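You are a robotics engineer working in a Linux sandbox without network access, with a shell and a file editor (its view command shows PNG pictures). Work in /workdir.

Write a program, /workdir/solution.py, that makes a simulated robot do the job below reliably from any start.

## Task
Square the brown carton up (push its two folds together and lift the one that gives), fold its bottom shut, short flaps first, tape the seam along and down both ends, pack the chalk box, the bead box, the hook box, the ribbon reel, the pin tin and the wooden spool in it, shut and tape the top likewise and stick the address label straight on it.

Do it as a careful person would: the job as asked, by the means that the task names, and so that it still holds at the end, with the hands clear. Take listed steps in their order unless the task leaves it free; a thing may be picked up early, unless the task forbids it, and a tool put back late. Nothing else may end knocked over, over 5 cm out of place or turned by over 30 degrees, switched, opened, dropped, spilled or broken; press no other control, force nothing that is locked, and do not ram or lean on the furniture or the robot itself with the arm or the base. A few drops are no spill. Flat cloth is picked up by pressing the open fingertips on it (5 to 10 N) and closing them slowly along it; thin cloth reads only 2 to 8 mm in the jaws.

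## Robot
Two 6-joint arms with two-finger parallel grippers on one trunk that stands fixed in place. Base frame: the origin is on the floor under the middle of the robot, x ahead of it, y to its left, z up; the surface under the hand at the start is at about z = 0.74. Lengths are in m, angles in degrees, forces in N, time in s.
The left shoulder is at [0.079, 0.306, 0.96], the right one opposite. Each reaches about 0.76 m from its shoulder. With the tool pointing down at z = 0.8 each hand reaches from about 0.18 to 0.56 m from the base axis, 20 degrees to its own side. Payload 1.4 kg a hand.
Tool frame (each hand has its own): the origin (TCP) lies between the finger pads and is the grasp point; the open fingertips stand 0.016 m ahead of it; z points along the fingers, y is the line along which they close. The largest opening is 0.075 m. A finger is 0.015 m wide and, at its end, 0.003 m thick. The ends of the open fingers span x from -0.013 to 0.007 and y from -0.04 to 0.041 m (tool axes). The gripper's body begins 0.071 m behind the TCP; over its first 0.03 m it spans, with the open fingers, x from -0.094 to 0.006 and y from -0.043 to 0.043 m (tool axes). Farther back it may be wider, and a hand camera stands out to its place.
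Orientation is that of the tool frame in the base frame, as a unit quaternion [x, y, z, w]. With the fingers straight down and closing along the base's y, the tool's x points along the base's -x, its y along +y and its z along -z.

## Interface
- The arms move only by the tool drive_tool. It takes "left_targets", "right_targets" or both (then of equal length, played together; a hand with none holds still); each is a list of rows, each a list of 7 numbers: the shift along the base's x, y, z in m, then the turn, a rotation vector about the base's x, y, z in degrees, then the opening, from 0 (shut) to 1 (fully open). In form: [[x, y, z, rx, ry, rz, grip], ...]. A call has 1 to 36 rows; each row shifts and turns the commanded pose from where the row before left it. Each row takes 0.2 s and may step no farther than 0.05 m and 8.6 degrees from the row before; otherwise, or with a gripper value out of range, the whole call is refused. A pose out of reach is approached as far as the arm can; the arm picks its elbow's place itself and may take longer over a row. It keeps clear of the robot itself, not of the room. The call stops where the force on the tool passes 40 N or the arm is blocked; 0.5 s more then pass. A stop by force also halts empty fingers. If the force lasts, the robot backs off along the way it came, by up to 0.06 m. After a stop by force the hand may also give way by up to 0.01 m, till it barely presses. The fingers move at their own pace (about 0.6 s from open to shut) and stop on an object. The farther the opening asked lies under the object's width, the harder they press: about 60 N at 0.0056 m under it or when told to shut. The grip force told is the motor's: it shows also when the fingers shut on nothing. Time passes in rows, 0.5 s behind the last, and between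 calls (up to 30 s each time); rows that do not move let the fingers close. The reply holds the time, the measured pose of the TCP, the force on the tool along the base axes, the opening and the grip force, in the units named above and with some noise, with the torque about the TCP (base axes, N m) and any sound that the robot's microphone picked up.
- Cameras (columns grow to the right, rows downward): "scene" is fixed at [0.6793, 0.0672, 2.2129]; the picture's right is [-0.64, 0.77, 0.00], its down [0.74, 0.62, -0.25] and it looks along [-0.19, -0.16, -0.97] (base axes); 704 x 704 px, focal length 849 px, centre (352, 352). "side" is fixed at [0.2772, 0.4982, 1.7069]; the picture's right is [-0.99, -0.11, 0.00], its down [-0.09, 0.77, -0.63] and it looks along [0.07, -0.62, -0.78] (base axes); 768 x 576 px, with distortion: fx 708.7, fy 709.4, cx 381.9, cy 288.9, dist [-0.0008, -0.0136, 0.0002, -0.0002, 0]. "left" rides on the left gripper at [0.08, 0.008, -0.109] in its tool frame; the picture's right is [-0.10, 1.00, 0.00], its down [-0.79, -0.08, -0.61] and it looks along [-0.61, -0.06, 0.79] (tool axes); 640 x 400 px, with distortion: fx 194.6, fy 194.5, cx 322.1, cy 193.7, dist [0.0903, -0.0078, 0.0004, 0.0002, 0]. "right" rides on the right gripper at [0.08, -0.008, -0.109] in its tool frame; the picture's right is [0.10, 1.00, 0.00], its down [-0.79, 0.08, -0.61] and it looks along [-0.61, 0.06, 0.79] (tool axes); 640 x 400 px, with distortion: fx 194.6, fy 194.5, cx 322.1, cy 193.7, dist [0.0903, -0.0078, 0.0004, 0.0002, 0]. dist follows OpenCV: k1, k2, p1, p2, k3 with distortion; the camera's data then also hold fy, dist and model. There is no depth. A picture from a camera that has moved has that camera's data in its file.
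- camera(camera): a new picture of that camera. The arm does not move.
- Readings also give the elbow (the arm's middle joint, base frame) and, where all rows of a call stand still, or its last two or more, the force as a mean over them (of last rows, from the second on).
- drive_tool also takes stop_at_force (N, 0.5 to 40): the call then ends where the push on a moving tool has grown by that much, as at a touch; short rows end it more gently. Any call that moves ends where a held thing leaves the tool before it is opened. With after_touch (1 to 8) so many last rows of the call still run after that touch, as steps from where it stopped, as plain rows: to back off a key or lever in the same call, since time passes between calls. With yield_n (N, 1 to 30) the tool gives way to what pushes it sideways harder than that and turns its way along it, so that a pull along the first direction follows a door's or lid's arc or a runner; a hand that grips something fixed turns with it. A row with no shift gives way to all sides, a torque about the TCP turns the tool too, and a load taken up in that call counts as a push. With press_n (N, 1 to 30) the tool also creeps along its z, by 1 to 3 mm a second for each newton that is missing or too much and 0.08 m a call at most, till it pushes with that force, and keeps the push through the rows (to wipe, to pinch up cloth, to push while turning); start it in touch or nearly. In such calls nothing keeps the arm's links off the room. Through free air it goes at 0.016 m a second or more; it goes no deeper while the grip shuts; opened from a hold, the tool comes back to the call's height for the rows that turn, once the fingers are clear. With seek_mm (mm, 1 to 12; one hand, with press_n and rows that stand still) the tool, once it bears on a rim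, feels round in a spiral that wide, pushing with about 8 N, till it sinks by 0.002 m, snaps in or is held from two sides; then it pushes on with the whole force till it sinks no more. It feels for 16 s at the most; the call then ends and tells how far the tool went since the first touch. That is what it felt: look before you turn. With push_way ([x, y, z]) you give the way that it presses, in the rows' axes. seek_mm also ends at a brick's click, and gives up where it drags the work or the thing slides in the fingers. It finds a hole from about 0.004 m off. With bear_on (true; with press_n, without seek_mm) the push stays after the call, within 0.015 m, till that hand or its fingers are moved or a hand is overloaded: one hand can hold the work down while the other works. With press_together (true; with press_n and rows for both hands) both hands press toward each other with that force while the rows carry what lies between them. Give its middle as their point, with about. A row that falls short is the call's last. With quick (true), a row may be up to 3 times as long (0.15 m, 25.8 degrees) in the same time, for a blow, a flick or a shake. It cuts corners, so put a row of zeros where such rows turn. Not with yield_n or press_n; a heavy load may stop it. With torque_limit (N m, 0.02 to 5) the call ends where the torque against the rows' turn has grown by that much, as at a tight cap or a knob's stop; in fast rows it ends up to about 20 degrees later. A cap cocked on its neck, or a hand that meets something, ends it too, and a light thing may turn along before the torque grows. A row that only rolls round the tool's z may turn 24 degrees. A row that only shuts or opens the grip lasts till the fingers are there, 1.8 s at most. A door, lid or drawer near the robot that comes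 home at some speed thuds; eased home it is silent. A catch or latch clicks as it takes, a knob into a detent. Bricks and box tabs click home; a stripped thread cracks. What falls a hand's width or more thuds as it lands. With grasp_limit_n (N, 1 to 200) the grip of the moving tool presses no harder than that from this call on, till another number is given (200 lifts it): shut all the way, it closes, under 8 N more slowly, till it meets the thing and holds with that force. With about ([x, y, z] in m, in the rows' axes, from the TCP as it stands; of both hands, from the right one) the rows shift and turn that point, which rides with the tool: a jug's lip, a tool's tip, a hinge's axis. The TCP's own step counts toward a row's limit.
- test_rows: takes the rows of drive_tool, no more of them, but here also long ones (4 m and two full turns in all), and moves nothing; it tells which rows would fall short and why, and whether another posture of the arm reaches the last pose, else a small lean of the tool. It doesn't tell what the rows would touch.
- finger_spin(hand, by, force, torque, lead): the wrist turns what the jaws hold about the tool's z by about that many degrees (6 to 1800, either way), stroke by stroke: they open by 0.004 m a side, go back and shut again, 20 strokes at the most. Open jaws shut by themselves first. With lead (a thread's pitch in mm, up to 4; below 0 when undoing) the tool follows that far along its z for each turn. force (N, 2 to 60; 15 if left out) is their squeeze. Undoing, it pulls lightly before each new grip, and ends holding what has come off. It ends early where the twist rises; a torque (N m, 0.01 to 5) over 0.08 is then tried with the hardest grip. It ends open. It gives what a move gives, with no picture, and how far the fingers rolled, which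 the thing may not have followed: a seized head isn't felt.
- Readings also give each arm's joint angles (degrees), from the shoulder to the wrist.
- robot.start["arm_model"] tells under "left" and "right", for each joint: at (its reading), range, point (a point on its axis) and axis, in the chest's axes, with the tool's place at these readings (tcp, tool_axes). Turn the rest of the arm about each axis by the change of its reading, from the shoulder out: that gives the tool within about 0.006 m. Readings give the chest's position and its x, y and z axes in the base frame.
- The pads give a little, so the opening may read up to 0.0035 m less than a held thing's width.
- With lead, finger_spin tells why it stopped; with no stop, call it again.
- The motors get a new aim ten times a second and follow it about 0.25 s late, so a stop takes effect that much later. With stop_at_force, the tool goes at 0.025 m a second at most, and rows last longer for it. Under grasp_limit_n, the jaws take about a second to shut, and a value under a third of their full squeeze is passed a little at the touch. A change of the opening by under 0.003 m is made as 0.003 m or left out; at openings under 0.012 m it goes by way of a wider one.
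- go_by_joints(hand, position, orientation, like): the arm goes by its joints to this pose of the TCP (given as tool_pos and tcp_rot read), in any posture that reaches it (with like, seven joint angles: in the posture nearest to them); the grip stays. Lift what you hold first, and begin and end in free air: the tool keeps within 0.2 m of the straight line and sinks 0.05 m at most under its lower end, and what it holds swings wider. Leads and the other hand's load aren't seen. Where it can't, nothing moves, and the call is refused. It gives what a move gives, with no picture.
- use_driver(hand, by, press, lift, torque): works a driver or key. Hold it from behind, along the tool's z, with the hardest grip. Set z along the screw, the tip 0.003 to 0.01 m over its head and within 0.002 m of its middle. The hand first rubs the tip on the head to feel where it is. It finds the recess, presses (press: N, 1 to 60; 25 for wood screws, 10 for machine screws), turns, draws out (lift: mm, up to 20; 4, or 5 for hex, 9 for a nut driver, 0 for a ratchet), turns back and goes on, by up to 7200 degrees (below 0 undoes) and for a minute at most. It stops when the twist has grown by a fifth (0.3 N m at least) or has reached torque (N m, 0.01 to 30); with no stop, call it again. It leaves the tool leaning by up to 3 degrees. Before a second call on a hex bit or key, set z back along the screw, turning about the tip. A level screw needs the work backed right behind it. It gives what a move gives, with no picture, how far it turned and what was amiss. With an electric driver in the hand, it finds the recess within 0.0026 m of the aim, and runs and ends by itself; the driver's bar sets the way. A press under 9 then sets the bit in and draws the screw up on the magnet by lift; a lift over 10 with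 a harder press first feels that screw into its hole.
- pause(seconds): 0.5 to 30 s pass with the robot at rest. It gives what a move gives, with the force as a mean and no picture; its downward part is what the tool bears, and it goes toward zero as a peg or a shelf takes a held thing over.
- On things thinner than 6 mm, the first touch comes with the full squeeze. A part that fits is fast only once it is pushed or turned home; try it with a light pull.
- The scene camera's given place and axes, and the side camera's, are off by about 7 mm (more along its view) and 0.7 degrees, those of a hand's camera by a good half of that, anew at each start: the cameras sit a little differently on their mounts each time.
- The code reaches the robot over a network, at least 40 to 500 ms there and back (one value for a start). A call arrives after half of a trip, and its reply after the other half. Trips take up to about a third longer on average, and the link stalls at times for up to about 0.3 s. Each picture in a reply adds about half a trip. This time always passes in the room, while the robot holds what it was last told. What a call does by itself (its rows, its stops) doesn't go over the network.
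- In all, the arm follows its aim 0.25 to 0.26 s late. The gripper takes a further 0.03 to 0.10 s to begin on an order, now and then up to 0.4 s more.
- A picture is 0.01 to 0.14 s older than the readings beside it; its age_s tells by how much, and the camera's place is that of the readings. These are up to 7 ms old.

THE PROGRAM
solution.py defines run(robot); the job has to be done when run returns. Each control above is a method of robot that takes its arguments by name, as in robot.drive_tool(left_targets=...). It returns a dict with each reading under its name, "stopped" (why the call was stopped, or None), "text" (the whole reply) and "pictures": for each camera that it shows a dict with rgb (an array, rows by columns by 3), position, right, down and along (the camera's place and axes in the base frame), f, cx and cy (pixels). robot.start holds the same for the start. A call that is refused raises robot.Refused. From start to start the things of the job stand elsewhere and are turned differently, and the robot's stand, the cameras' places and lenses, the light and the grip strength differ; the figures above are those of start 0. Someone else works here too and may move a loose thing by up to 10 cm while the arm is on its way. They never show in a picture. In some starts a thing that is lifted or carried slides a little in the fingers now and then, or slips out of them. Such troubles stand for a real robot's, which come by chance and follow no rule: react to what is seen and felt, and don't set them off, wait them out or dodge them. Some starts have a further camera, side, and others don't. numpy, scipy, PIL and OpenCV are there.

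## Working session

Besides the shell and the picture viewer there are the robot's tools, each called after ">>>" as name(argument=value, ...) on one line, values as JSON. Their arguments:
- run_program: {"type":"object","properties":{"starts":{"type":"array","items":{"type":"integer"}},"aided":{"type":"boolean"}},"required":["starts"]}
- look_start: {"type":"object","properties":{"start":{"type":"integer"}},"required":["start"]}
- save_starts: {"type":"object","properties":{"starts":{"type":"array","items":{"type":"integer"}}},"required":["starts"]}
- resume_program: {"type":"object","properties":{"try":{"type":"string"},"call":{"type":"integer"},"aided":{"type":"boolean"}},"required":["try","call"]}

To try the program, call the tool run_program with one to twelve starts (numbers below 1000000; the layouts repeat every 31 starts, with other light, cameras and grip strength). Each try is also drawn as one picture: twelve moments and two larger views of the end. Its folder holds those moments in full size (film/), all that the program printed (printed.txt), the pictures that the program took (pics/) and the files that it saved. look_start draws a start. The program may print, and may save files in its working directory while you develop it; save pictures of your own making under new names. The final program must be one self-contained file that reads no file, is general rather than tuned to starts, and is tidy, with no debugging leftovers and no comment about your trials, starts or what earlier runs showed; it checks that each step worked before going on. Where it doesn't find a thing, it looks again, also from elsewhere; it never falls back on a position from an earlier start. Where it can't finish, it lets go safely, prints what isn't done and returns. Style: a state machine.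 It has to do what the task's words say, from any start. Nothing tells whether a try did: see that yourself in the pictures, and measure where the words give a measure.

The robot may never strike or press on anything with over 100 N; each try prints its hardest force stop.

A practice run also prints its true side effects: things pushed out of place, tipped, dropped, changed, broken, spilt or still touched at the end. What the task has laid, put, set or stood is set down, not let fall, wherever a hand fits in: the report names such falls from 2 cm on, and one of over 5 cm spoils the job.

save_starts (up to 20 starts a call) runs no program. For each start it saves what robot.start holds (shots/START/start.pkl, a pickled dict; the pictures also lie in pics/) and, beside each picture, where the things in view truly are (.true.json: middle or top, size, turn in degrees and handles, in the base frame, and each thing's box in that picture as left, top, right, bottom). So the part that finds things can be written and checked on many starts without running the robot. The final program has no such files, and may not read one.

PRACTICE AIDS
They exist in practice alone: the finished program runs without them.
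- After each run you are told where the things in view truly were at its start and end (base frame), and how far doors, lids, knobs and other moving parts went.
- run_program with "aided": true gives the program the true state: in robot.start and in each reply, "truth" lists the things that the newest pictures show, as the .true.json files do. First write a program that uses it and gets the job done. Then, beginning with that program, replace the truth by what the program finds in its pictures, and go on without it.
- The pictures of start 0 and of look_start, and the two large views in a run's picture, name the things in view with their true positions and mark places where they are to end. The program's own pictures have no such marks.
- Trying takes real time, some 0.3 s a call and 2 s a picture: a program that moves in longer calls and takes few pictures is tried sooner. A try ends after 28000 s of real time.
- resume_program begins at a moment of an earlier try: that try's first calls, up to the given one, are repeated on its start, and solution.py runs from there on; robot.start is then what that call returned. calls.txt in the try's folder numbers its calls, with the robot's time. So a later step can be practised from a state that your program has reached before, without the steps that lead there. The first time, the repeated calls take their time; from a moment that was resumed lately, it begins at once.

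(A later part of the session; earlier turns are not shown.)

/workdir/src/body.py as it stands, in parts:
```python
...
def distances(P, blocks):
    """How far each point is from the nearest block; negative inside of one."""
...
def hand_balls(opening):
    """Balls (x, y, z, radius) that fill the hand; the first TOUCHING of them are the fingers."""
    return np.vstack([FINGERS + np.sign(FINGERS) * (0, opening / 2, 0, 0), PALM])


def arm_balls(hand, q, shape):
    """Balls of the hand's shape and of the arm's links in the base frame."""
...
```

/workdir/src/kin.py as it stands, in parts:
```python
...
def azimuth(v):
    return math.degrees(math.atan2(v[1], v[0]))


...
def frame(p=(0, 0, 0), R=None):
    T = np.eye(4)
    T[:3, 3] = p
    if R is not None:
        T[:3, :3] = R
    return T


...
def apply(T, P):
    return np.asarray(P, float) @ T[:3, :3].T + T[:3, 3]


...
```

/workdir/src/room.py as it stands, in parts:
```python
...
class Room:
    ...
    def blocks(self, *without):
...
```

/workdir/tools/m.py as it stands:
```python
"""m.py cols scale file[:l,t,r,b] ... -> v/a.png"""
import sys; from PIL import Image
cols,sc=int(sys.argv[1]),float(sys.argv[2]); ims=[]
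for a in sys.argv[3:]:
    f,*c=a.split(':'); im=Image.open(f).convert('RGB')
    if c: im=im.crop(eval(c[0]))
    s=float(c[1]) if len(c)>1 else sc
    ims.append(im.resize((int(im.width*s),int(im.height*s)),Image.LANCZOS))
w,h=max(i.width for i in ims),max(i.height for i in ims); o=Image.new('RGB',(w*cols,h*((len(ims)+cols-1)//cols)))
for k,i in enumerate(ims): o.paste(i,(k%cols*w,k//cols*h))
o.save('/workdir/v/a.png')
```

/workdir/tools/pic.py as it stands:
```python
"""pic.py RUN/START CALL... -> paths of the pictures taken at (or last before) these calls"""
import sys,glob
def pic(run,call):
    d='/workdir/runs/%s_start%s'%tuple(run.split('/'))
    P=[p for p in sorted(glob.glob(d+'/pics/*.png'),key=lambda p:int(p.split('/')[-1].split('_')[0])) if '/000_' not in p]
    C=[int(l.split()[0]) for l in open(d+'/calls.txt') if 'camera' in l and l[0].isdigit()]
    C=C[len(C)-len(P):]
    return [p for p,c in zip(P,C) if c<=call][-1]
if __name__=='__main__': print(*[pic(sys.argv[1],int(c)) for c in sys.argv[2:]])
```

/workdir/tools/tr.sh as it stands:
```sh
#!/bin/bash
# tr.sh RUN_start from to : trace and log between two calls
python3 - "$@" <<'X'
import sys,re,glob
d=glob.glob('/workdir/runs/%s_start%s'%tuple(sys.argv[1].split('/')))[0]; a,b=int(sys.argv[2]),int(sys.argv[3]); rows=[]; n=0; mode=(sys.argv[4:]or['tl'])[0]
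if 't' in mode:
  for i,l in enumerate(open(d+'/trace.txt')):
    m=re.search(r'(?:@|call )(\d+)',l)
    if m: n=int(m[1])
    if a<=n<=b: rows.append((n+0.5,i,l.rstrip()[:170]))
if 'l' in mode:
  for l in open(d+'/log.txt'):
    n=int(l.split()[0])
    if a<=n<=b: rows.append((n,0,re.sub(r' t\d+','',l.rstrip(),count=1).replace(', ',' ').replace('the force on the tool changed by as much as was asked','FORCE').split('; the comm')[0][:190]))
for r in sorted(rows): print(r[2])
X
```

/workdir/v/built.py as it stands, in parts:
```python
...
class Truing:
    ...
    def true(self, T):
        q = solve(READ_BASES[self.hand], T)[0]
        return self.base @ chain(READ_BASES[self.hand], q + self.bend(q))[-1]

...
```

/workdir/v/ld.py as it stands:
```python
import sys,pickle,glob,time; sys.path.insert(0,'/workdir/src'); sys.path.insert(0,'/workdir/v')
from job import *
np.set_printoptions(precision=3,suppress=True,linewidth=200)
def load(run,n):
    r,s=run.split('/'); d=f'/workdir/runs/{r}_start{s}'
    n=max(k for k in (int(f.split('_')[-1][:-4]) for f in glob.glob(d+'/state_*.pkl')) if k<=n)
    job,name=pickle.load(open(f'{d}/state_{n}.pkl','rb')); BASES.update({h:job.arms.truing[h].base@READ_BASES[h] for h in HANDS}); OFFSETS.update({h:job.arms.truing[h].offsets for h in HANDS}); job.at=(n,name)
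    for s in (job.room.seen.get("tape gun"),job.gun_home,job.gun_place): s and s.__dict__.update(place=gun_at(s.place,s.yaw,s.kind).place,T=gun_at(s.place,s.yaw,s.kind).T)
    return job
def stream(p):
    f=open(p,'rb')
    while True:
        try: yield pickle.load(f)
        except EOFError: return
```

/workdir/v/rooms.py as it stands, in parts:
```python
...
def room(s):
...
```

```bash
cd /workdir; tools/tr.sh 107/78 700 945 t | grep -v "see@" | cut -c1-200; sed -n '/^def working_gun/,/^FLOOR/p' src/plan.py
```

```text
  fit@704 slr (0.433 -0.244 -77) sk92 L87 R89 sup0.81 n716 | [4 1 2] y-77.0 t90 sk88 lB90 lT86 rT88
== fold_long call 704 t1085 cpu63
    goal [ 0.515  -0.24    0.7945] -57.0
    bend N ('left', 20, 0.098, 1)
  fit@709 slr (0.433 -0.245 -77) sk92 L85 R90 sup0.78 n586 | [4 0 2] y-77.0 t90 sk88 lB90 lT86 rT88
    trial [ 0.0034 -0.0044  0.0017 -0.0395 -1.5319 -0.9621] [-1.4  0.2  2.1]
  peek@715 [-69 -27  -3] y-58.0 t86 sk88 bB90 bT80 fT1 lB90 lT89
  fit@723 slr (0.513 -0.240 -59) sk92 L86 R90 N40 F2 sup0.81 n619 | [4 0 2] y-59.0 t90 sk88 bT40 fT1 lB90 lT86 rT88
    bend F ('left', 20, 0.098, -1)
  fit@727 slr (0.514 -0.240 -59) sk92 L89 R90 N40 F2 sup0.81 n636 | [ 5 -1  2] y-59.0 t90 sk88 bT40 fB90 fT1 lB90 lT86 rT88
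    trial [ 0.0036 -0.0061 -0.0006 -1.8392  1.3216 -0.4435] [ 2.2 -2.2  1.3]
  peek@733 [ 2 -2 -9] y-58.0 t93 sk88 bT40 fB90 fT82 lB90 lT90
  fit@740 slr (0.518 -0.236 -56) sk92 L88 R90 N40 F43 sup0.83 n624 | [4 0 2] y-57.0 t90 sk88 bT40 fT42 lB90 lT88 rT88
== take_gun call 740 t1131 cpu66
  peek@745 [4 0 2] y-57.0 t90 sk88 fT42 lB90 lT88
  peek@747 [4 0 2] y-57.0 t90 sk88 fT42 lB90 lT88 gun err(uvw) [-3  2  4] y38.0 t0 | est y38 t1
== tape call 747 t1145 cpu66
  fit@753 slr (0.518 -0.235 -56) sk93 L88 R90 N40 F43 sup0.66 n268 | [3 2 2] y-57.0 t90 sk88 bB90 bT40 fT42 lT88 rT88
    hold [ 0.0003 -0.0062 -0.0058] [-5.5  8.6 25.8]
  fit@756 sl (0.514 -0.235 -57) sk92 L90 R90 N87 F86 sup0.60 n242 | [-1  2  2] y-57.0 t90 sk88 bT90 fT88 lT90 rT90
  fit@756 sl (0.512 -0.234 -56) sk91 L90 R90 N79 F86 sup0.61 n228 | [-3  3  2] y-57.0 t90 sk88 bT90 fT88 lT90 rT90
Trouble in tape: the long flaps do not go down
   at call 756 tape_seam:105<tape:154
  peek@763 [-8  7  2] y-57.0 t90 sk88 bT62 fT61 lT89 rT89 gun err(uvw) [-2  3  5] y38.0 t1 | est y38 t2
  fit@773 slr (0.520 -0.242 -57) sk92 L84 R89 N52 F86 sup0.73 n531 | [0 0 2] y-57.0 t90 sk88 bT50 fT49 lB90 lT88 rT88
  fit@773 slr (0.524 -0.242 -56) sk92 L88 R89 N50 F50 sup0.84 n636 | [4 0 2] y-57.0 t90 sk88 bT50 fT49 lB90 lT88 rT88
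  fit@773 slr (0.521 -0.242 -56) sk92 L81 R88 N75 F85 sup0.70 n436 | [ 1 -1  2] y-57.0 t90 sk88 bT50 fT49 lB90 lT88 rT88
== take_gun call 774 t1202 cpu70
  peek@779 [4 0 2] y-57.0 t90 sk88 fT49 lB90 lT88
  peek@781 [4 0 2] y-57.0 t90 sk88 fT49 lB90 lT88 gun err(uvw) [-3  3  4] y38.0 t0 | est y38 t1
== tape call 781 t1217 cpu70
  fit@787 slr (0.523 -0.242 -56) sk92 L88 R89 N50 F50 sup0.62 n239 | [2 0 2] y-57.0 t90 sk88 bB90 bT50 fT49 lT88 rT88
    hold [ 0.0015 -0.0059 -0.0054] [-3.9  4.6 27.3]
  fit@790 sl (0.518 -0.239 -56) sk91 L90 R90 N87 F86 sup0.59 n242 | [-2  3  2] y-57.0 t90 sk88 bT90 fT88 lT90 rT90
  fit@790 sl (0.516 -0.239 -56) sk90 L90 R90 N78 F87 sup0.58 n213 | [-3  3  2] y-57.0 t90 sk88 bT90 fT88 lT90 rT90
    roll [ 0.1275 -0.046  88.     -6.5     0.    ] [ 0.1322  0.0003 -0.0517] 88 ['rip']
    roll [ 0.1275 -0.036  88.     -6.5    -1.    ] [ 0.1319  0.0012 -0.041 ] 88 ['rip']
    roll [ 0.1275 -0.024  88.     -6.5    -1.    ] [ 0.1315  0.0022 -0.0306] 88 []
    roll [ 0.1275 -0.008  88.     -6.5    -1.    ] [ 0.1317  0.0026 -0.0134] 88 ['rip']
    roll [ 0.1275 -0.004  88.     -1.     -1.    ] [ 0.1248  0.0039 -0.0036] 89 []
    roll [ 0.098  0.02  88.     0.     0.   ] [0.0932 0.     0.0163] 89 []
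    roll [ 0.096  0.014 88.     0.     6.5  ] [0.0919 0.0022 0.0116] 89 ['rip']
    roll [ 0.05   0.014 88.    -1.     6.5  ] [0.0468 0.0053 0.0122] 89 ['rip', 'rip']
  peek@799 [-2  3  2] y-57.0 t90 sk88 bT90 fT90 lT90 rT90 gun err(uvw) [-3  3  5] y-60.0 t90 | est y-11 t90
    hold [ 0.0027 -0.0052  0.0015] [-0.3  4.2 20.4]
    roll [ 0.     0.014 78.    -1.     6.5  ] [-0.0039  0.006   0.0118] 79 ['rip', 'rip', 'rip']
    roll [-0.04   0.014 60.    -1.     6.5  ] [-0.0408  0.007   0.0102] 61 ['rip', 'rip']
    roll [-0.075  0.014 52.    -1.     6.5  ] [-0.0757  0.0044  0.0092] 53 ['rip', 'rip']
    roll [-0.104  0.014 46.    -1.     6.5  ] [-0.1059  0.0042  0.009 ] 47 ['rip']
  peek@807 [-2  3  2] y-57.0 t90 sk88 bT90 fB90 fT90 lB90 lT90 gun err(uvw) [-2  4  4] y-57.0 t90 | est y-55 t90
    roll [-0.1315 -0.012  38.      0.      1.    ] [-0.1378  0.0033 -0.0241] 40 []
    roll [-0.1275 -0.012  38.      6.5     1.    ] [-0.127  -0.0014 -0.0224] 39 []
    roll [-0.1275 -0.022  38.      6.5     1.    ] [-0.1273 -0.0007 -0.0311] 39 []
    roll [-0.1275 -0.032  38.      6.5     1.    ] [-0.1276 -0.0006 -0.0412] 39 ['rip']
    roll [-0.1275 -0.042  38.      6.5     1.    ] [-0.1277 -0.0005 -0.0512] 39 []
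  peek@813 [-2  3  2] y-57.0 t90 sk88 bT90 fB90 fT90 lB90 lT90 gun err(uvw) [-5 -2  2] y-58.0 t89 | est y-58 t89
    roll [-0.1275 -0.054  42.      1.      1.    ] [-0.1249 -0.0009 -0.0585] 42 []
    roll [-0.1275 -0.054  46.      2.      1.    ] [-0.1238 -0.0024 -0.0611] 46 []
    roll [-0.1275 -0.054  50.      2.      1.    ] [-0.1244 -0.0006 -0.0612] 50 []
    roll [-0.1275 -0.054  54.      2.      1.    ] [-0.1263 -0.0002 -0.0605] 54 ['snap']
    roll [-0.16  0.05 65.    0.    0.  ] [-0.1591  0.0021  0.0439] 65 []
    roll [-0.02  0.08 70.    0.    0.  ] [-0.0226  0.0031  0.0746] 71 []
    rips [3] [3] [8] [1]
Trouble in tape: the tape does not run along the whole seam and down both ends
   at call 820 tape_seam:144<tape:154
  peek@826 [-2  3  2] y-57.0 t90 sk88 bT90 fB90 fT90 lB90 lT90 gun err(uvw) [0 2 5] y37.0 t1 | est y38 t2
  fit@836 slr (0.522 -0.242 -57) sk92 L88 R85 N88 F91 sup0.77 n497 | [1 0 2] y-57.0 t90 sk88 bT90 fT90 lB90 lT90 rT90
  fit@836 slr (0.521 -0.241 -57) sk92 L84 R85 N32 F59 sup0.65 n472 | [1 1 2] y-57.0 t90 sk88 bT90 fT90 lB90 lT90 rT90
  fit@836 slr (0.522 -0.242 -57) sk92 L88 R87 N88 F91 sup0.77 n496 | [1 0 2] y-57.0 t90 sk88 bT90 fT90 lB90 lT90 rT90
== take_gun call 837 t1334 cpu75
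  peek@842 [1 0 2] y-57.0 t90 sk88 fT90 lB90 lT90
  peek@844 [1 0 2] y-57.0 t90 sk88 fT90 lB90 lT90 gun err(uvw) [-4  2  3] y38.0 t0 | est y38 t2
== tape call 844 t1348 cpu76
  fit@850 slr (0.521 -0.242 -56) sk92 L86 R84 N87 F86 sup0.50 n237 | [1 0 2] y-57.0 t90 sk88 bT90 fT90 lT90 rT90
  fit@850 slr (0.521 -0.242 -56) sk91 L86 R84 N86 F86 sup0.50 n235 | [1 0 2] y-57.0 t90 sk88 bT90 fT90 lT90 rT90
    hold [ 0.0025 -0.0053 -0.0054] [-1.7  6.2 25.6]
  fit@853 sl (0.520 -0.243 -57) sk92 L90 R90 N83 F86 sup0.48 n209 | [-1  0  2] y-57.0 t90 sk88 bT90 fT90 lT90 rT90
  fit@853 sl (0.521 -0.243 -57) sk91 L90 R90 N80 F85 sup0.46 n204 | [0 0 2] y-57.0 t90 sk88 bT90 fT90 lT90 rT90
    roll [ 0.1275 -0.046  88.     -6.5     0.    ] [ 0.1285  0.002  -0.0506] 88 ['rip', 'snap', 'rip', 'snap', 'rip']
    roll [ 0.1275 -0.036  88.     -6.5    -1.    ] [ 0.1291  0.0029 -0.0418] 88 []
    roll [ 0.1275 -0.024  88.     -6.5    -1.    ] [ 0.1287  0.003  -0.0306] 88 ['rip']
    roll [ 0.1275 -0.008  88.     -6.5    -1.    ] [ 0.1286  0.0038 -0.0139] 88 ['rip']
    roll [ 0.1275 -0.004  88.     -1.     -1.    ] [ 0.1221  0.0056 -0.0026] 89 []
    roll [ 0.098  0.02  88.     0.     0.   ] [0.0921 0.0005 0.0157] 90 []
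    roll [ 0.096  0.014 88.     0.     6.5  ] [0.0937 0.0061 0.014 ] 89 ['rip']
    roll [ 0.05   0.014 88.    -1.     6.5  ] [0.0501 0.0083 0.0131] 88 ['rip']
  peek@862 [-1  0  2] y-57.0 t90 sk88 bT90 fT90 lT90 rT90 gun err(uvw) [-2  3  4] y-49.0 t90 | est y-24 t91
    hold [ 0.0038 -0.0058  0.0014] [-0.7  2.5 20.3]
    roll [ 0.     0.014 78.    -1.     6.5  ] [-0.0018  0.0101  0.0126] 79 ['rip', 'rip']
    roll [-0.04   0.014 60.    -1.     6.5  ] [-0.0413  0.0094  0.0114] 61 ['rip', 'rip']
    roll [-0.075  0.014 52.    -1.     6.5  ] [-0.0767  0.0067  0.0102] 53 ['rip', 'rip']
    roll [-0.104  0.014 46.    -1.     6.5  ] [-0.1047  0.0062  0.0096] 47 ['rip', 'rip']
  peek@870 [-1  0  2] y-57.0 t90 sk88 bT90 fB90 fT90 lB90 lT90 gun err(uvw) [-1  4  3] y-57.0 t90 | est y-55 t90
Trouble in tape: right hand out of reach, approached as far as the arm can: row 12 (row 12: the arm would meet the other arm; short by 0.005 m and 0.0 degrees)
   at call 871 run:168<line:174<roll:80<tape_seam:130<tape:154
  peek@880 [-1  0  2] y-57.0 t90 sk88 bT90 fB90 fT90 lB90 lT90 gun err(uvw) [1 2 1] y40.0 t5 | est y40 t3
    astray left (np.float64(0.012069586151202395), np.float64(1.3442992410017875))
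    astray right (np.float64(0.014394191119496946), np.float64(2.82617037178049))
  fit@890 slr (0.523 -0.244 -57) sk92 L86 R82 N88 F91 sup0.79 n517 | [ 1 -1  2] y-57.0 t90 sk88 bT90 fT90 lB90 lT90 rT90
  fit@890 slr (0.522 -0.243 -57) sk92 L87 R83 N87 F91 sup0.77 n507 | [1 0 2] y-57.0 t90 sk88 bT90 fT90 lB90 lT90 rT90
  fit@890 slr (0.522 -0.244 -57) sk92 L86 R84 N89 F92 sup0.78 n524 | [ 1 -1  2] y-57.0 t90 sk88 bT90 fT90 lB90 lT90 rT90
== take_gun call 891 t1454 cpu80
Trouble in take_gun: the tape gun is not where it was seen
   at call 893 approach:125<lift_gun:15<take_gun:148
  fit@902 slr (0.522 -0.244 -57) sk92 L82 R83 N88 F92 sup0.77 n521 | [ 1 -1  2] y-57.0 t90 sk88 bT90 fT90 lB90 lT90 rT90
== take_gun call 903 t1480 cpu82
  peek@908 [ 1 -1  2] y-57.0 t90 sk88 fT90 lB90 lT90
  peek@910 [ 1 -1  2] y-57.0 t90 sk88 fT90 lB90 lT90 gun err(uvw) [-2  2  0] y42.0 t0 | est y43 t0
  peek@913 [ 1 -1  2] y-57.0 t90 sk88 fT90 lB90 lT90 gun err(uvw) [-2  2  1] y38.0 t1 | est y39 t0
== take_gun call 916 t1495 cpu82
  peek@921 [ 1 -1  2] y-57.0 t90 sk88 fT90 lB90 lT90
  peek@923 [ 1 -1  2] y-57.0 t90 sk88 fT90 lB90 lT90 gun err(uvw) [-1  1  2] y38.0 t0 | est y39 t1
== tape call 923 t1508 cpu83
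  fit@929 slr (0.521 -0.243 -57) sk92 L86 R84 N86 F87 sup0.56 n265 | [0 0 2] y-57.0 t90 sk88 bT90 fT90 lT90 rT90
  fit@929 slr (0.521 -0.243 -57) sk91 L86 R84 N84 F87 sup0.55 n258 | [0 0 2] y-57.0 t90 sk88 bT90 fT90 lT90 rT90
    hold [-0.0055  0.0001 -0.0058] [-2.7  5.5 25.5]
  fit@932 sl (0.518 -0.242 -57) sk91 L90 R90 N83 F85 sup0.57 n223 | [-3  2  2] y-57.0 t90 sk88 bT90 fT90 lT90 rT90
  fit@932 sl (0.516 -0.241 -57) sk91 L90 R90 N78 F85 sup0.58 n217 | [-4  2  2] y-57.0 t90 sk88 bT90 fT90 lT90 rT90
Trouble in tape: the long flaps do not go down
   at call 932 tape_seam:105<tape:154
  peek@940 [-2  0  2] y-57.0 t90 sk88 bT90 fT90 lT90 rT90 gun err(uvw) [0 2 2] y38.0 t1 | est y39 t1
Not done: shutting and taping the top, sticking the label on, tidying up.
def working_gun(C, along, up, slope):
    """The gun with its roller over the seam and its handle rising toward the left at a slope."""
    c, s = cos_sin(slope)
    u, v = c * C.e - s * UP, s * C.e + c * UP
    return frame(C.top + along * C.e + up * UP, np.column_stack([u, v, cross(u, v)])) @ frame(-ROLLER)


PALM_SIDE = vec(-0.044, 0.043, -0.075)


def paddle_pose(C, option):
    swing, dip = option
    return frame(C.top - 0.05 * C.e, pointing(C.yaw + swing, dip, -90)) @ frame(-PALM_SIDE)


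def steady_pose(C, option):
    swing, dip, roll = option
    return tipped(C.top - 0.075 * C.e + 0.058 * C.f, pointing(C.yaw + swing, dip, roll))


def plan_holder(C, blocks, pose, options, gun_places):
    """How the left hand holds the carton down while the gun works at some places."""
    guns = [working_gun(C, *place) @ WORK_HOLD for place in gun_places]
    load, around = gun_load(WORK_HOLD)[:-2], blocks + [C.solid()]

    def margins(option):
        T = shifted(pose(C, option), 0.02 * UP)
        yield comfort({'left': T}, 0, around)
        for gun in guns:
            yield comfort({'left': T, 'right': gun}, 0, blocks, load)

    return best(options, margins)


def plan_paddle(C, blocks):
    return plan_holder(C, blocks, paddle_pose, variants((0, -8, 8), (10, 14)), [(0.16, -0.06, 88), (0.06, 0.014, 88)])


def plan_steady(C, blocks):
    return plan_holder(C, blocks, steady_pose, variants((-48, -38, -58), (18, 26), (-30, -50, -10)),
                       [(-0.13, -0.055, 38), (-0.15, -0.055, 55), (-0.11, 0.014, 45), (-0.04, 0.014, 60)])


# ---------------------------------------------------------------- poses for packing

FLOOR = TABLE + 0.008
```

```bash
cd /workdir; tools/tr.sh 107/67 322 335 l | cut -c1-220; python3 tools/m.py 3 0.8 $(python3 tools/pic.py 107/67 325 329 333 326 334 335); grep -h "rips" runs/09[5-9]*/trace.txt runs/10*/trace.txt | sort | uniq -c | sort -rn; grep -h -A1 "peek@.* t1[2-7]" runs/09[5-9]*/trace.txt runs/10*/trace.txt | grep peek | cut -c1-50 | head -50
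```

```text
323 clamp_ends:151<swing_over:167 L11 [0.4004 -0.1071 0.8639] F[-1.3 6.1 0.5] w0.0000 R11 [0.4644 -0.3342 0.8444] F[1.2 -6.5 -0.4] w0.0000
324 swing_over:168<lay_on_side:180 L6 [0.4004 -0.1067 0.8878] F[-1.9 6.2 -1.1] w0.0000 R6 [0.4651 -0.3333 0.8687] F[1.6 -5.2 -1.0] w0.0000
328 swing_over:176<lay_on_side:180 L30 [0.3598 -0.1168 0.9091] F[-0.3 6.3 1.2] w0.0000 R30 [0.423 -0.3445 0.8871] F[2.3 -4.9 1.0] w0.0000
330 swing_over:178<lay_on_side:180 L8 [0.3497 -0.0923 0.9093] F[0.4 -2.1 -0.3] w0.0000 R8 [0.4265 -0.3713 0.8944] F[-0.9 0.8 1.0] w0.0000
331 locate:178<lay_on_side:181 L17 [0.4669 -0.041 1.007] F[-2.7 1.5 -0.9] w0.0000
332 locate:178<lay_on_side:181 R7 [0.2822 -0.3574 0.9859] F[0.7 -1.6 0.0] w0.0000
     18     rips [3] [3] [8] [3]
      8     rips [3] [3] [7] [3]
      5     rips [3] [3] [7] [2]
      4     rips [3] [2] [8] [3]
      3     rips [3] [2] [7] [3]
      2     rips [3] [3] [8] [2]
      2     rips [3] [2] [6] [3]
      1     rips [3] [3] [8] [1]
      1     rips [3] [3] [8] [0]
      1     rips [3] [3] [6] [3]
      1     rips [3] [2] [9] [2]
      1     rips [3] [2] [8] [2]
      1     rips [3] [2] [7] [2]
      1     rips [3] [1] [3] [1]
      1     rips [2] [2] [7] [2]
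  peek@433 [-16  -1  -4] y-84.0 t175 sk87 lB90 
  peek@377 [-11  -4  -4] y-75.0 t176 sk87 fT1 lB90
  peek@439 [-12  -1  -4] y-74.0 t175 sk88 lB90 rB9
  peek@417 [-8  0 -4] y-77.0 t177 sk88 fB90 lB90 
  peek@333 [-12  -2  -4] y-74.0 t175 sk87 lB90 rB9
  peek@352 [-15  -1  -4] y-85.0 t175 sk88 fT1 lB90
  peek@470 [-2  2 -2] y-75.0 t178 sk89 bB90 fB90 f
  peek@358 [-16  -3  -4] y-83.0 t175 sk87 fB90 lB9
  peek@506 [-16  -2  -4] y-82.0 t175 sk87 lB90 
  peek@358 [-3  0 -1] y-76.0 t179 sk88 fT1 lB90 rB
  peek@330 [-14   0  -4] y-76.0 t175 sk87 fB90 lB9
  peek@365 [-16  -3  -4] y-76.0 t175 sk87 fB90 fT1
  peek@389 [-6  0 -8] y-77.0 t163 sk88 fB90 lB90 
  peek@400 [-17  -3  -1] y-76.0 t179 sk87 fB90 fT1
  peek@355 [-16  -3  -1] y-74.0 t179 sk88 fB90 fT1
  peek@285 [-1  1  0] y-52.0 t90 sk87 fB44 gun err
  peek@288 [-1  1  0] y-52.0 t90 sk87 gun err(uvw)
  peek@375 [-2  1  0] y-51.0 t90 sk87 bB43 fB44 lB
  peek@378 [-2  1  0] y-51.0 t90 sk87 bB43 fB44 lB
  peek@519 [ 1  0 -3] y-76.0 t177 sk87 fT1 lB90 rB
  peek@349 [-5  2 -5] y-76.0 t174 sk88 fB90 lB90 
  peek@329 [-17  -2  -3] y-80.0 t147 sk88 fB90 fT1
  peek@354 [ 3  0 -1] y-74.0 t179 sk88 fB90 fT1 lB
  peek@347 [-17  -3  -4] y-75.0 t175 sk88 fB90 lB9
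  peek@335 [-13   0  -4] y-73.0 t175 sk87 fT1 lB90
  peek@363 [-5 -2 -3] y-76.0 t178 sk88 fB90 lB90 
  peek@350 [-4  1 -4] y-77.0 t175 sk88 fB90 lB90 
  peek@329 [-15  -1  -4] y-78.0 t175 sk87 fB90 lB9
```

View /workdir/v/a.png

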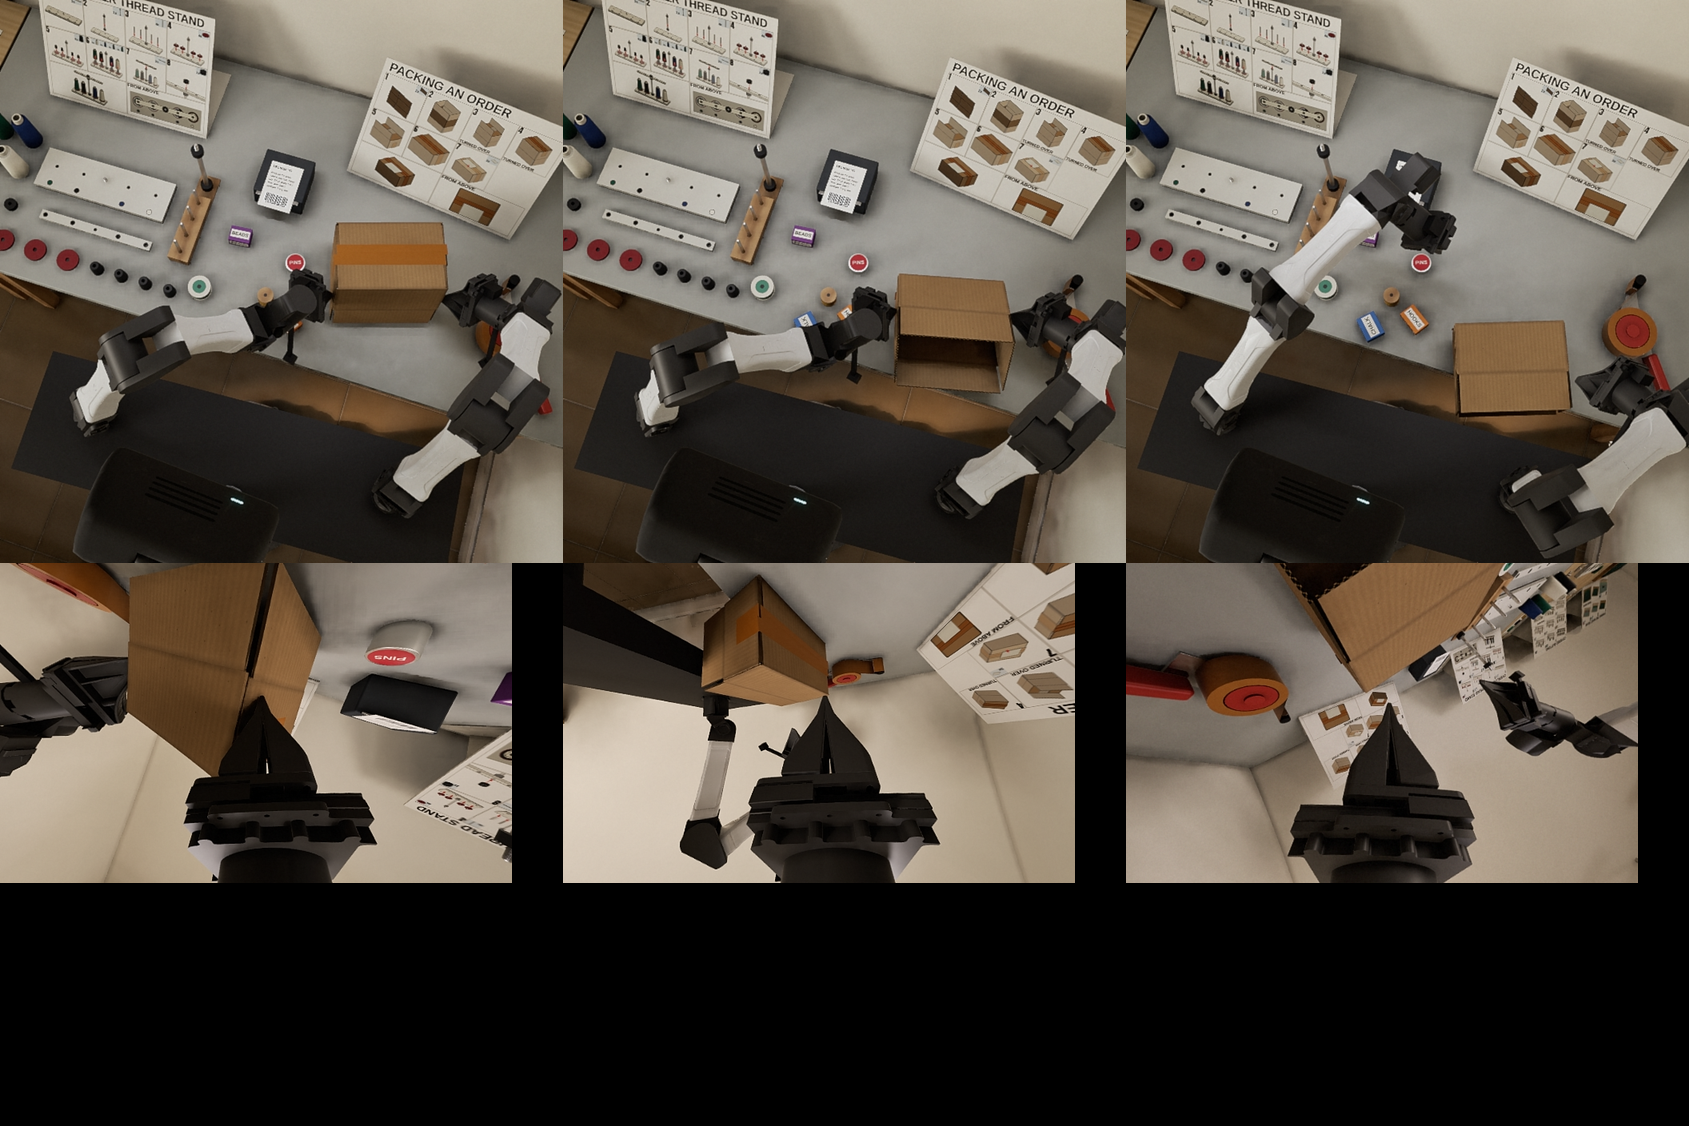

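```bash
cd /workdir; cat > v/t1.py <<'EOF'
import sys; sys.path[:0]=['/workdir/src','/workdir/v']
from ld import *
import re
for d in sorted(glob.glob('runs/10[17]_start*')):
    log={int(l.split()[0]):l for l in open(d+'/log.txt') if l[0].isdigit()}
    BASES.update(READ_BASES); OFFSETS.update({h:np.zeros(6) for h in HANDS})
    rows=[]
    for n,k,kw,r in stream(d+'/calls.pkl'):
        if 'roll:' in log.get(n,''):
            B={}
            for h in HANDS:
                T=frame(r[h+'_tool_pos'],Rot.from_quat(r[h+'_tcp_rot']).as_matrix()); B[h]=arm_balls(h,ik(h,T),hand_balls(r[h+'_grip_width']))
            a,b=B['left'],B['right']; D=np.linalg.norm(a[:,None,:3]-b[None,:,:3],axis=2)-a[:,None,3]-b[None,:,3]
            i,j=np.unravel_index(D.argmin(),D.shape); rows.append((round(1000*D.min()),n,int(i),int(j),'MEET' if 'meet' in log[n] else ''))
    print(d[5:],[min(x for x in rows if (x[1]>600)==s) for s in (0,1) if any((x[1]>600)==s for x in rows)],[x for x in rows if x[4]])
EOF
python3 v/t1.py; tools/tr.sh 107/77 715 750 tl | grep -v "see@" | cut -c1-250; grep -h "hold \[" runs/10[17]*/trace.txt | awk '{gsub(/[][]/," "); printf "%.1f ", $4*1000}'
```

```text
101_start31 [(64, 281, 36, 16, ''), (81, 731, 36, 17, '')] []
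101_start32 [(51, 316, 36, 16, ''), (54, 808, 36, 17, '')] []
101_start33 [] []
101_start37 [(62, 340, 36, 17, ''), (43, 819, 36, 17, '')] []
101_start42 [(79, 338, 36, 17, ''), (48, 828, 36, 17, '')] []
101_start43 [(56, 306, 36, 16, ''), (61, 764, 36, 16, '')] []
101_start45 [(66, 312, 36, 16, '')] []
101_start46 [] []
107_start64 [(70, 470, 36, 16, ''), (66, 925, 37, 16, '')] []
107_start66 [(70, 300, 36, 16, ''), (67, 760, 36, 17, '')] []
107_start67 [(67, 280, 36, 16, '')] []
107_start69 [(69, 305, 36, 16, ''), (67, 773, 37, 16, '')] []
107_start74 [(52, 298, 36, 16, ''), (49, 767, 36, 17, '')] []
107_start76 [(65, 286, 36, 16, ''), (74, 697, 36, 17, '')] []
107_start77 [(92, 314, 36, 17, ''), (33, 723, 36, 16, 'MEET')] [(33, 723, 36, 16, 'MEET')]
107_start78 [(70, 301, 36, 16, ''), (32, 871, 36, 16, 'MEET')] [(32, 871, 36, 16, 'MEET')]
107_start79 [(64, 280, 36, 16, ''), (63, 761, 36, 17, '')] []
715 tape_seam:121<tape:154 L16 [0.4232 -0.2767 0.9145] F[1.2 -1.1 -0.7] w0.0000
716 tape_seam:124<tape:154 L11 [0.4662 -0.1195 0.8865] F[-3.3 1.2 0.5] w0.0000
717 hold_down:92<tape_seam:125 L14 [0.4649 -0.1181 0.8484] F[-0.6 2.6 21.8] w0.0000
718 roll:80<tape_seam:127 R15 [0.4425 -0.2225 1.0503] F[0.8 -1.6 4.8] w0.0218 heard: rip rip rip
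719 roll:80<tape_seam:127 R17 [0.3959 -0.1345 1.0395] F[0.5 -0.7 3.1] w0.0218 heard: rip rip
720 roll:80<tape_seam:127 R11 [0.3681 -0.0813 1.0292] F[0.2 -1.8 -0.5] w0.0218 heard: rip rip
721 roll:80<tape_seam:127 R9 [0.3449 -0.0329 1.0149] F[-0.1 -0.5 -4.0] w0.0218 heard: rip
  peek@722 [ 0 -1  2] y-62.0 t90 sk89 bT90 fB90 fT90 lB90 lT90 gun err(uvw) [-1  2  1] y-62.0 t89 | est y-62 t89
Trouble in tape: right hand out of reach, approached as far as the arm can: row 7 (row 7: the arm would meet the other arm; short by 0.004 m and 1.0 degrees)
723 roll:80<tape_seam:130 R16 [0.3379 -0.0159 1.0192] F[0.3 -1.1 -3.9] w0.0218 right hand out of reach approached as far as the arm can: row 7 (row 7: the arm would meet the other arm; short
   at call 723 run:168<line:174<roll:80<tape_seam:130<tape:154
724 free_hands:250<regroup:271 L5 [0.4667 -0.1183 0.8547] F[0.0 1.7 5.3] w0.0000
725 free_hands:250<regroup:271 R4 [0.3404 -0.0167 1.0258] F[-0.4 0.7 -3.7] w0.0218
726 free_hands:256<regroup:271 L3 [0.4697 -0.0948 0.8653] F[2.8 -2.2 -2.9] w0.0000
727 free_hands:256<regroup:271 L3 [0.4721 -0.0704 0.8735] F[3.1 -1.5 -3.5] w0.0000
728 free_hands:256<regroup:271 R3 [0.3437 -0.0189 1.064] F[0.4 0.5 -4.3] w0.0218
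729 go:46<lay_gun:31 R36 [0.5161 -0.5054 1.0363] F[-1.0 0.3 -4.5] w0.0218 heard: snap
730 go:46<lay_gun:31 R17 [0.2768 -0.6239 0.8348] F[-0.1 0.2 -3.1] w0.0218
731 lay_gun:32<rest_gun:169 R7 [0.2755 -0.625 0.7862] F[-0.1 0.5 -3.1] w0.0218
  peek@732 [ -6 -55  -7] y-59.0 t90 sk89 bT90 fB90 fT90 lB90 lT90 gun err(uvw) [2 1 3] y34.0 t1 | est y33 t2
733 lay_gun:36<rest_gun:169 R1 [0.2739 -0.6255 0.7806] F[-1.1 2.3 -2.6] w0.0218
734 let_go:112<lay_gun:41 R1 [0.2749 -0.6231 0.7827] F[-0.6 0.7 0.2] w0.0457
735 let_go:113<lay_gun:41 R3 [0.2555 -0.634 0.8366] F[0.6 -0.5 0.4] w0.0457
736 park:39<free_hands:260 L20 [0.3072 0.4138 1.0697] F[1.1 0.7 2.3] w0.0000
737 park:39<free_hands:260 R24 [0.3074 -0.2795 1.1957] F[0.7 -0.8 1.1] w0.0457
738 locate:178<regroup:275 L15 [0.4359 -0.0054 0.9263] F[-2.8 -0.3 0.2] w0.0000
739 locate:178<regroup:275 R7 [0.2851 -0.3267 0.982] F[0.2 0.5 0.7] w0.0457
  fit@742 slr (0.461 -0.162 -56) sk93 L89 R89 N90 F85 sup0.91 n538 | [-1 -2  2] y-56.0 t90 sk89 bT90 fT90 lB90 lT90
  fit@742 slr (0.461 -0.163 -56) sk93 L87 R84 N40 F50 sup0.73 n467 | [-2 -2  2] y-56.0 t90 sk89 bT90 fT90 lB90 lT90
  fit@742 slr (0.461 -0.162 -56) sk92 L88 R89 N89 F90 sup0.92 n537 | [-1 -2  2] y-56.0 t90 sk89 bT90 fT90 lB90 lT90
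== take_gun call 743 t1158 cpu67
744 go:46<approach:116 R25 [0.3192 -0.5971 0.8741] F[-1.7 1.6 0.3] w0.0558
Trouble in take_gun: stopped in row 11 (right hand): the arm was blocked (forearm on something outside); the commanded pose is now the measured one
746 lift_gun:16<take_gun:148 R13 [0.2658 -0.6318 0.8374] F[-0.1 1.8 0.8] w0.0558 the right forearm leant on something up to 34 N stops so far: 1 stopped in row 11 (right hand): the arm was b
   at call 746 run:168<line:174<lift_gun:16<take_gun:148
747 free_hands:250<regroup:271 L4 [0.4378 -0.0034 0.9228] F[0.9 -0.4 1.0] w0.0000 the right forearm leant on something up to 6 N stops so far: 1
748 free_hands:250<regroup:271 R4 [0.2658 -0.6319 0.8374] F[-0.5 1.7 1.2] w0.0558 the right forearm leant on something up to 5 N stops so far: 1
749 free_hands:256<regroup:271 R3 [0.2643 -0.6048 0.8331] F[0.4 -2.9 0.1] w0.0558 the right forearm leant on something up to 5 N stops so far: 1
750 park:39<free_hands:260 L16 [0.3073 0.4127 1.0677] F[1.4 -0.1 -0.7] w0.0000 stops so far: 1
-6.1 3.1 -7.0 1.0 -5.3 0.8 -9.7 -1.5 -6.5 1.5 -7.7 0.2 -6.6 -6.5 0.5 -7.6 -2.4 -4.8 1.6 -6.4 0.3 -5.2 3.2 -6.1 3.2 -8.5 2.5 -5.2 3.3 -7.6 1.1 -3.9 2.8 -5.4 2.2 -8.0 0.8 -3.4 4.9 -3.0 3.0 -6.2 2.2 -4.9 2.5 -4.4 2.4 -7.2 1.1 -5.5 1.3 -6.4 2.3 -5.8 -5.4 1.5 -5.4 1.4 -5.8 -5.9 4.0 -7.4 2.4 
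```

```bash
cd /workdir; cat > v/t1.py <<'EOF'
import sys; sys.path[:0]=['/workdir/src','/workdir/v']
from ld import *
for d in sorted(glob.glob('runs/10[17]_start*')):
    j=load(d[5:8]+'/'+d.split('start')[1],100)
    log={int(l.split()[0]):l for l in open(d+'/log.txt') if l[0].isdigit()}
    wall=j.room.blocks()[:1]; rows=[]
    for n,k,kw,r in stream(d+'/calls.pkl'):
        if 'right_targets' in kw:
            T=j.arms.truing['right'].true(frame(r['right_tool_pos'],Rot.from_quat(r['right_tcp_rot']).as_matrix())); B=arm_balls('right',ik('right',T),hand_balls(0.05))
            g=distances(B[:,:3],wall)-B[:,3]; i=g.argmin(); rows.append((round(1000*g.min()),n,int(i),apply(inv(j.room.bench),B[i,:3]).round(2).tolist(),'LEANT' if 'leant' in log[n] else ''))
    print(d[5:],j.room.bench[:2,3],round(azimuth(j.room.bench[:3,0]),1),round(j.room.seen['rod block'].yaw,1),round(j.room.seen['sheet'].yaw,1),sorted(rows)[:2],[x for x in rows if x[4]])
EOF
python3 v/t1.py; python3 tools/m.py 2 1.1 $(python3 tools/pic.py 107/77 745 740) runs/107_start77/pics/000_side.png
```

```text
101_start31 [ 0.134 -0.77 ] -7.5 -7.4 -14.5 [(17, 299, 31, [0.04, 0.05, 0.23], ''), (20, 749, 31, [0.05, 0.05, 0.23], '')] []
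101_start32 [ 0.343 -0.782] -1.5 -2.0 -2.1 [(13, 334, 31, [0.05, 0.05, 0.23], ''), (15, 826, 31, [0.06, 0.05, 0.24], '')] []
101_start33 [ 0.365 -0.694] 5.7 2.3 14.4 [(149, 64, 31, [0.26, 0.18, 0.21], ''), (149, 68, 31, [0.26, 0.18, 0.17], '')] []
101_start37 [ 0.331 -0.636] 2.1 2.1 1.5 [(3, 837, 31, [-0.07, 0.04, 0.24], ''), (6, 358, 31, [-0.08, 0.04, 0.23], '')] []
101_start42 [ 0.362 -0.626] 6.8 2.3 9.8 [(5, 846, 31, [-0.09, 0.04, 0.23], ''), (20, 842, 31, [-0.05, 0.06, 0.17], '')] []
101_start43 [ 0.189 -0.697] -6.1 -4.5 -6.6 [(9, 324, 31, [0.05, 0.04, 0.23], ''), (12, 782, 31, [0.05, 0.05, 0.23], '')] []
101_start45 [ 0.25 -0.69] -3.5 -4.5 -11.3 [(23, 330, 31, [0.06, 0.06, 0.23], ''), (47, 838, 31, [-0.07, 0.08, 0.46], '')] []
101_start46 [ 0.112 -0.787] -6.1 -6.2 -8.9 [(86, 92, 31, [0.13, 0.12, 0.18], ''), (88, 98, 31, [0.13, 0.12, 0.14], '')] []
107_start64 [ 0.366 -0.696] 5.1 5.2 13.9 [(19, 488, 31, [0.02, 0.05, 0.22], ''), (20, 944, 31, [0.02, 0.05, 0.21], '')] []
107_start66 [ 0.256 -0.748] -1.6 -2.0 5.6 [(24, 318, 31, [0.05, 0.06, 0.21], ''), (28, 779, 31, [0.05, 0.06, 0.21], '')] []
107_start67 [ 0.249 -0.721] -2.5 -3.1 -11.8 [(9, 298, 31, [0.06, 0.04, 0.22], ''), (25, 249, 31, [0.08, 0.06, 0.17], '')] []
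107_start69 [ 0.234 -0.666] 0.7 -0.4 -12.1 [(30, 323, 31, [0.03, 0.07, 0.22], ''), (30, 791, 31, [0.03, 0.07, 0.21], '')] []
107_start74 [ 0.191 -0.698] -6.5 -6.1 -6.4 [(27, 316, 31, [0.05, 0.06, 0.21], ''), (27, 785, 31, [0.06, 0.06, 0.21], '')] []
107_start76 [ 0.254 -0.684] -3.5 -3.3 -11.3 [(17, 304, 31, [0.07, 0.05, 0.21], ''), (20, 716, 31, [0.07, 0.05, 0.21], '')] []
107_start77 [ 0.124 -0.795] -5.6 -6.1 -9.1 [(1, 746, 31, [0.07, 0.04, 0.21], 'LEANT'), (1, 748, 31, [0.07, 0.04, 0.21], 'LEANT')] [(1, 746, 31, [0.07, 0.04, 0.21], 'LEANT'), (1, 748, 31, [0.07, 0.04, 0.21], 'LEANT'), (29, 749, 31, [0.07, 0.06, 0.21], 'LEANT')]
107_start78 [ 0.287 -0.7  ] 4.9 3.7 3.6 [(6, 883, 31, [0.07, 0.04, 0.22], ''), (11, 319, 31, [0.06, 0.05, 0.21], '')] []
107_start79 [ 0.262 -0.715] -5.6 -6.1 -7.6 [(27, 298, 31, [0.04, 0.06, 0.21], ''), (27, 779, 31, [0.04, 0.06, 0.22], '')] []
```

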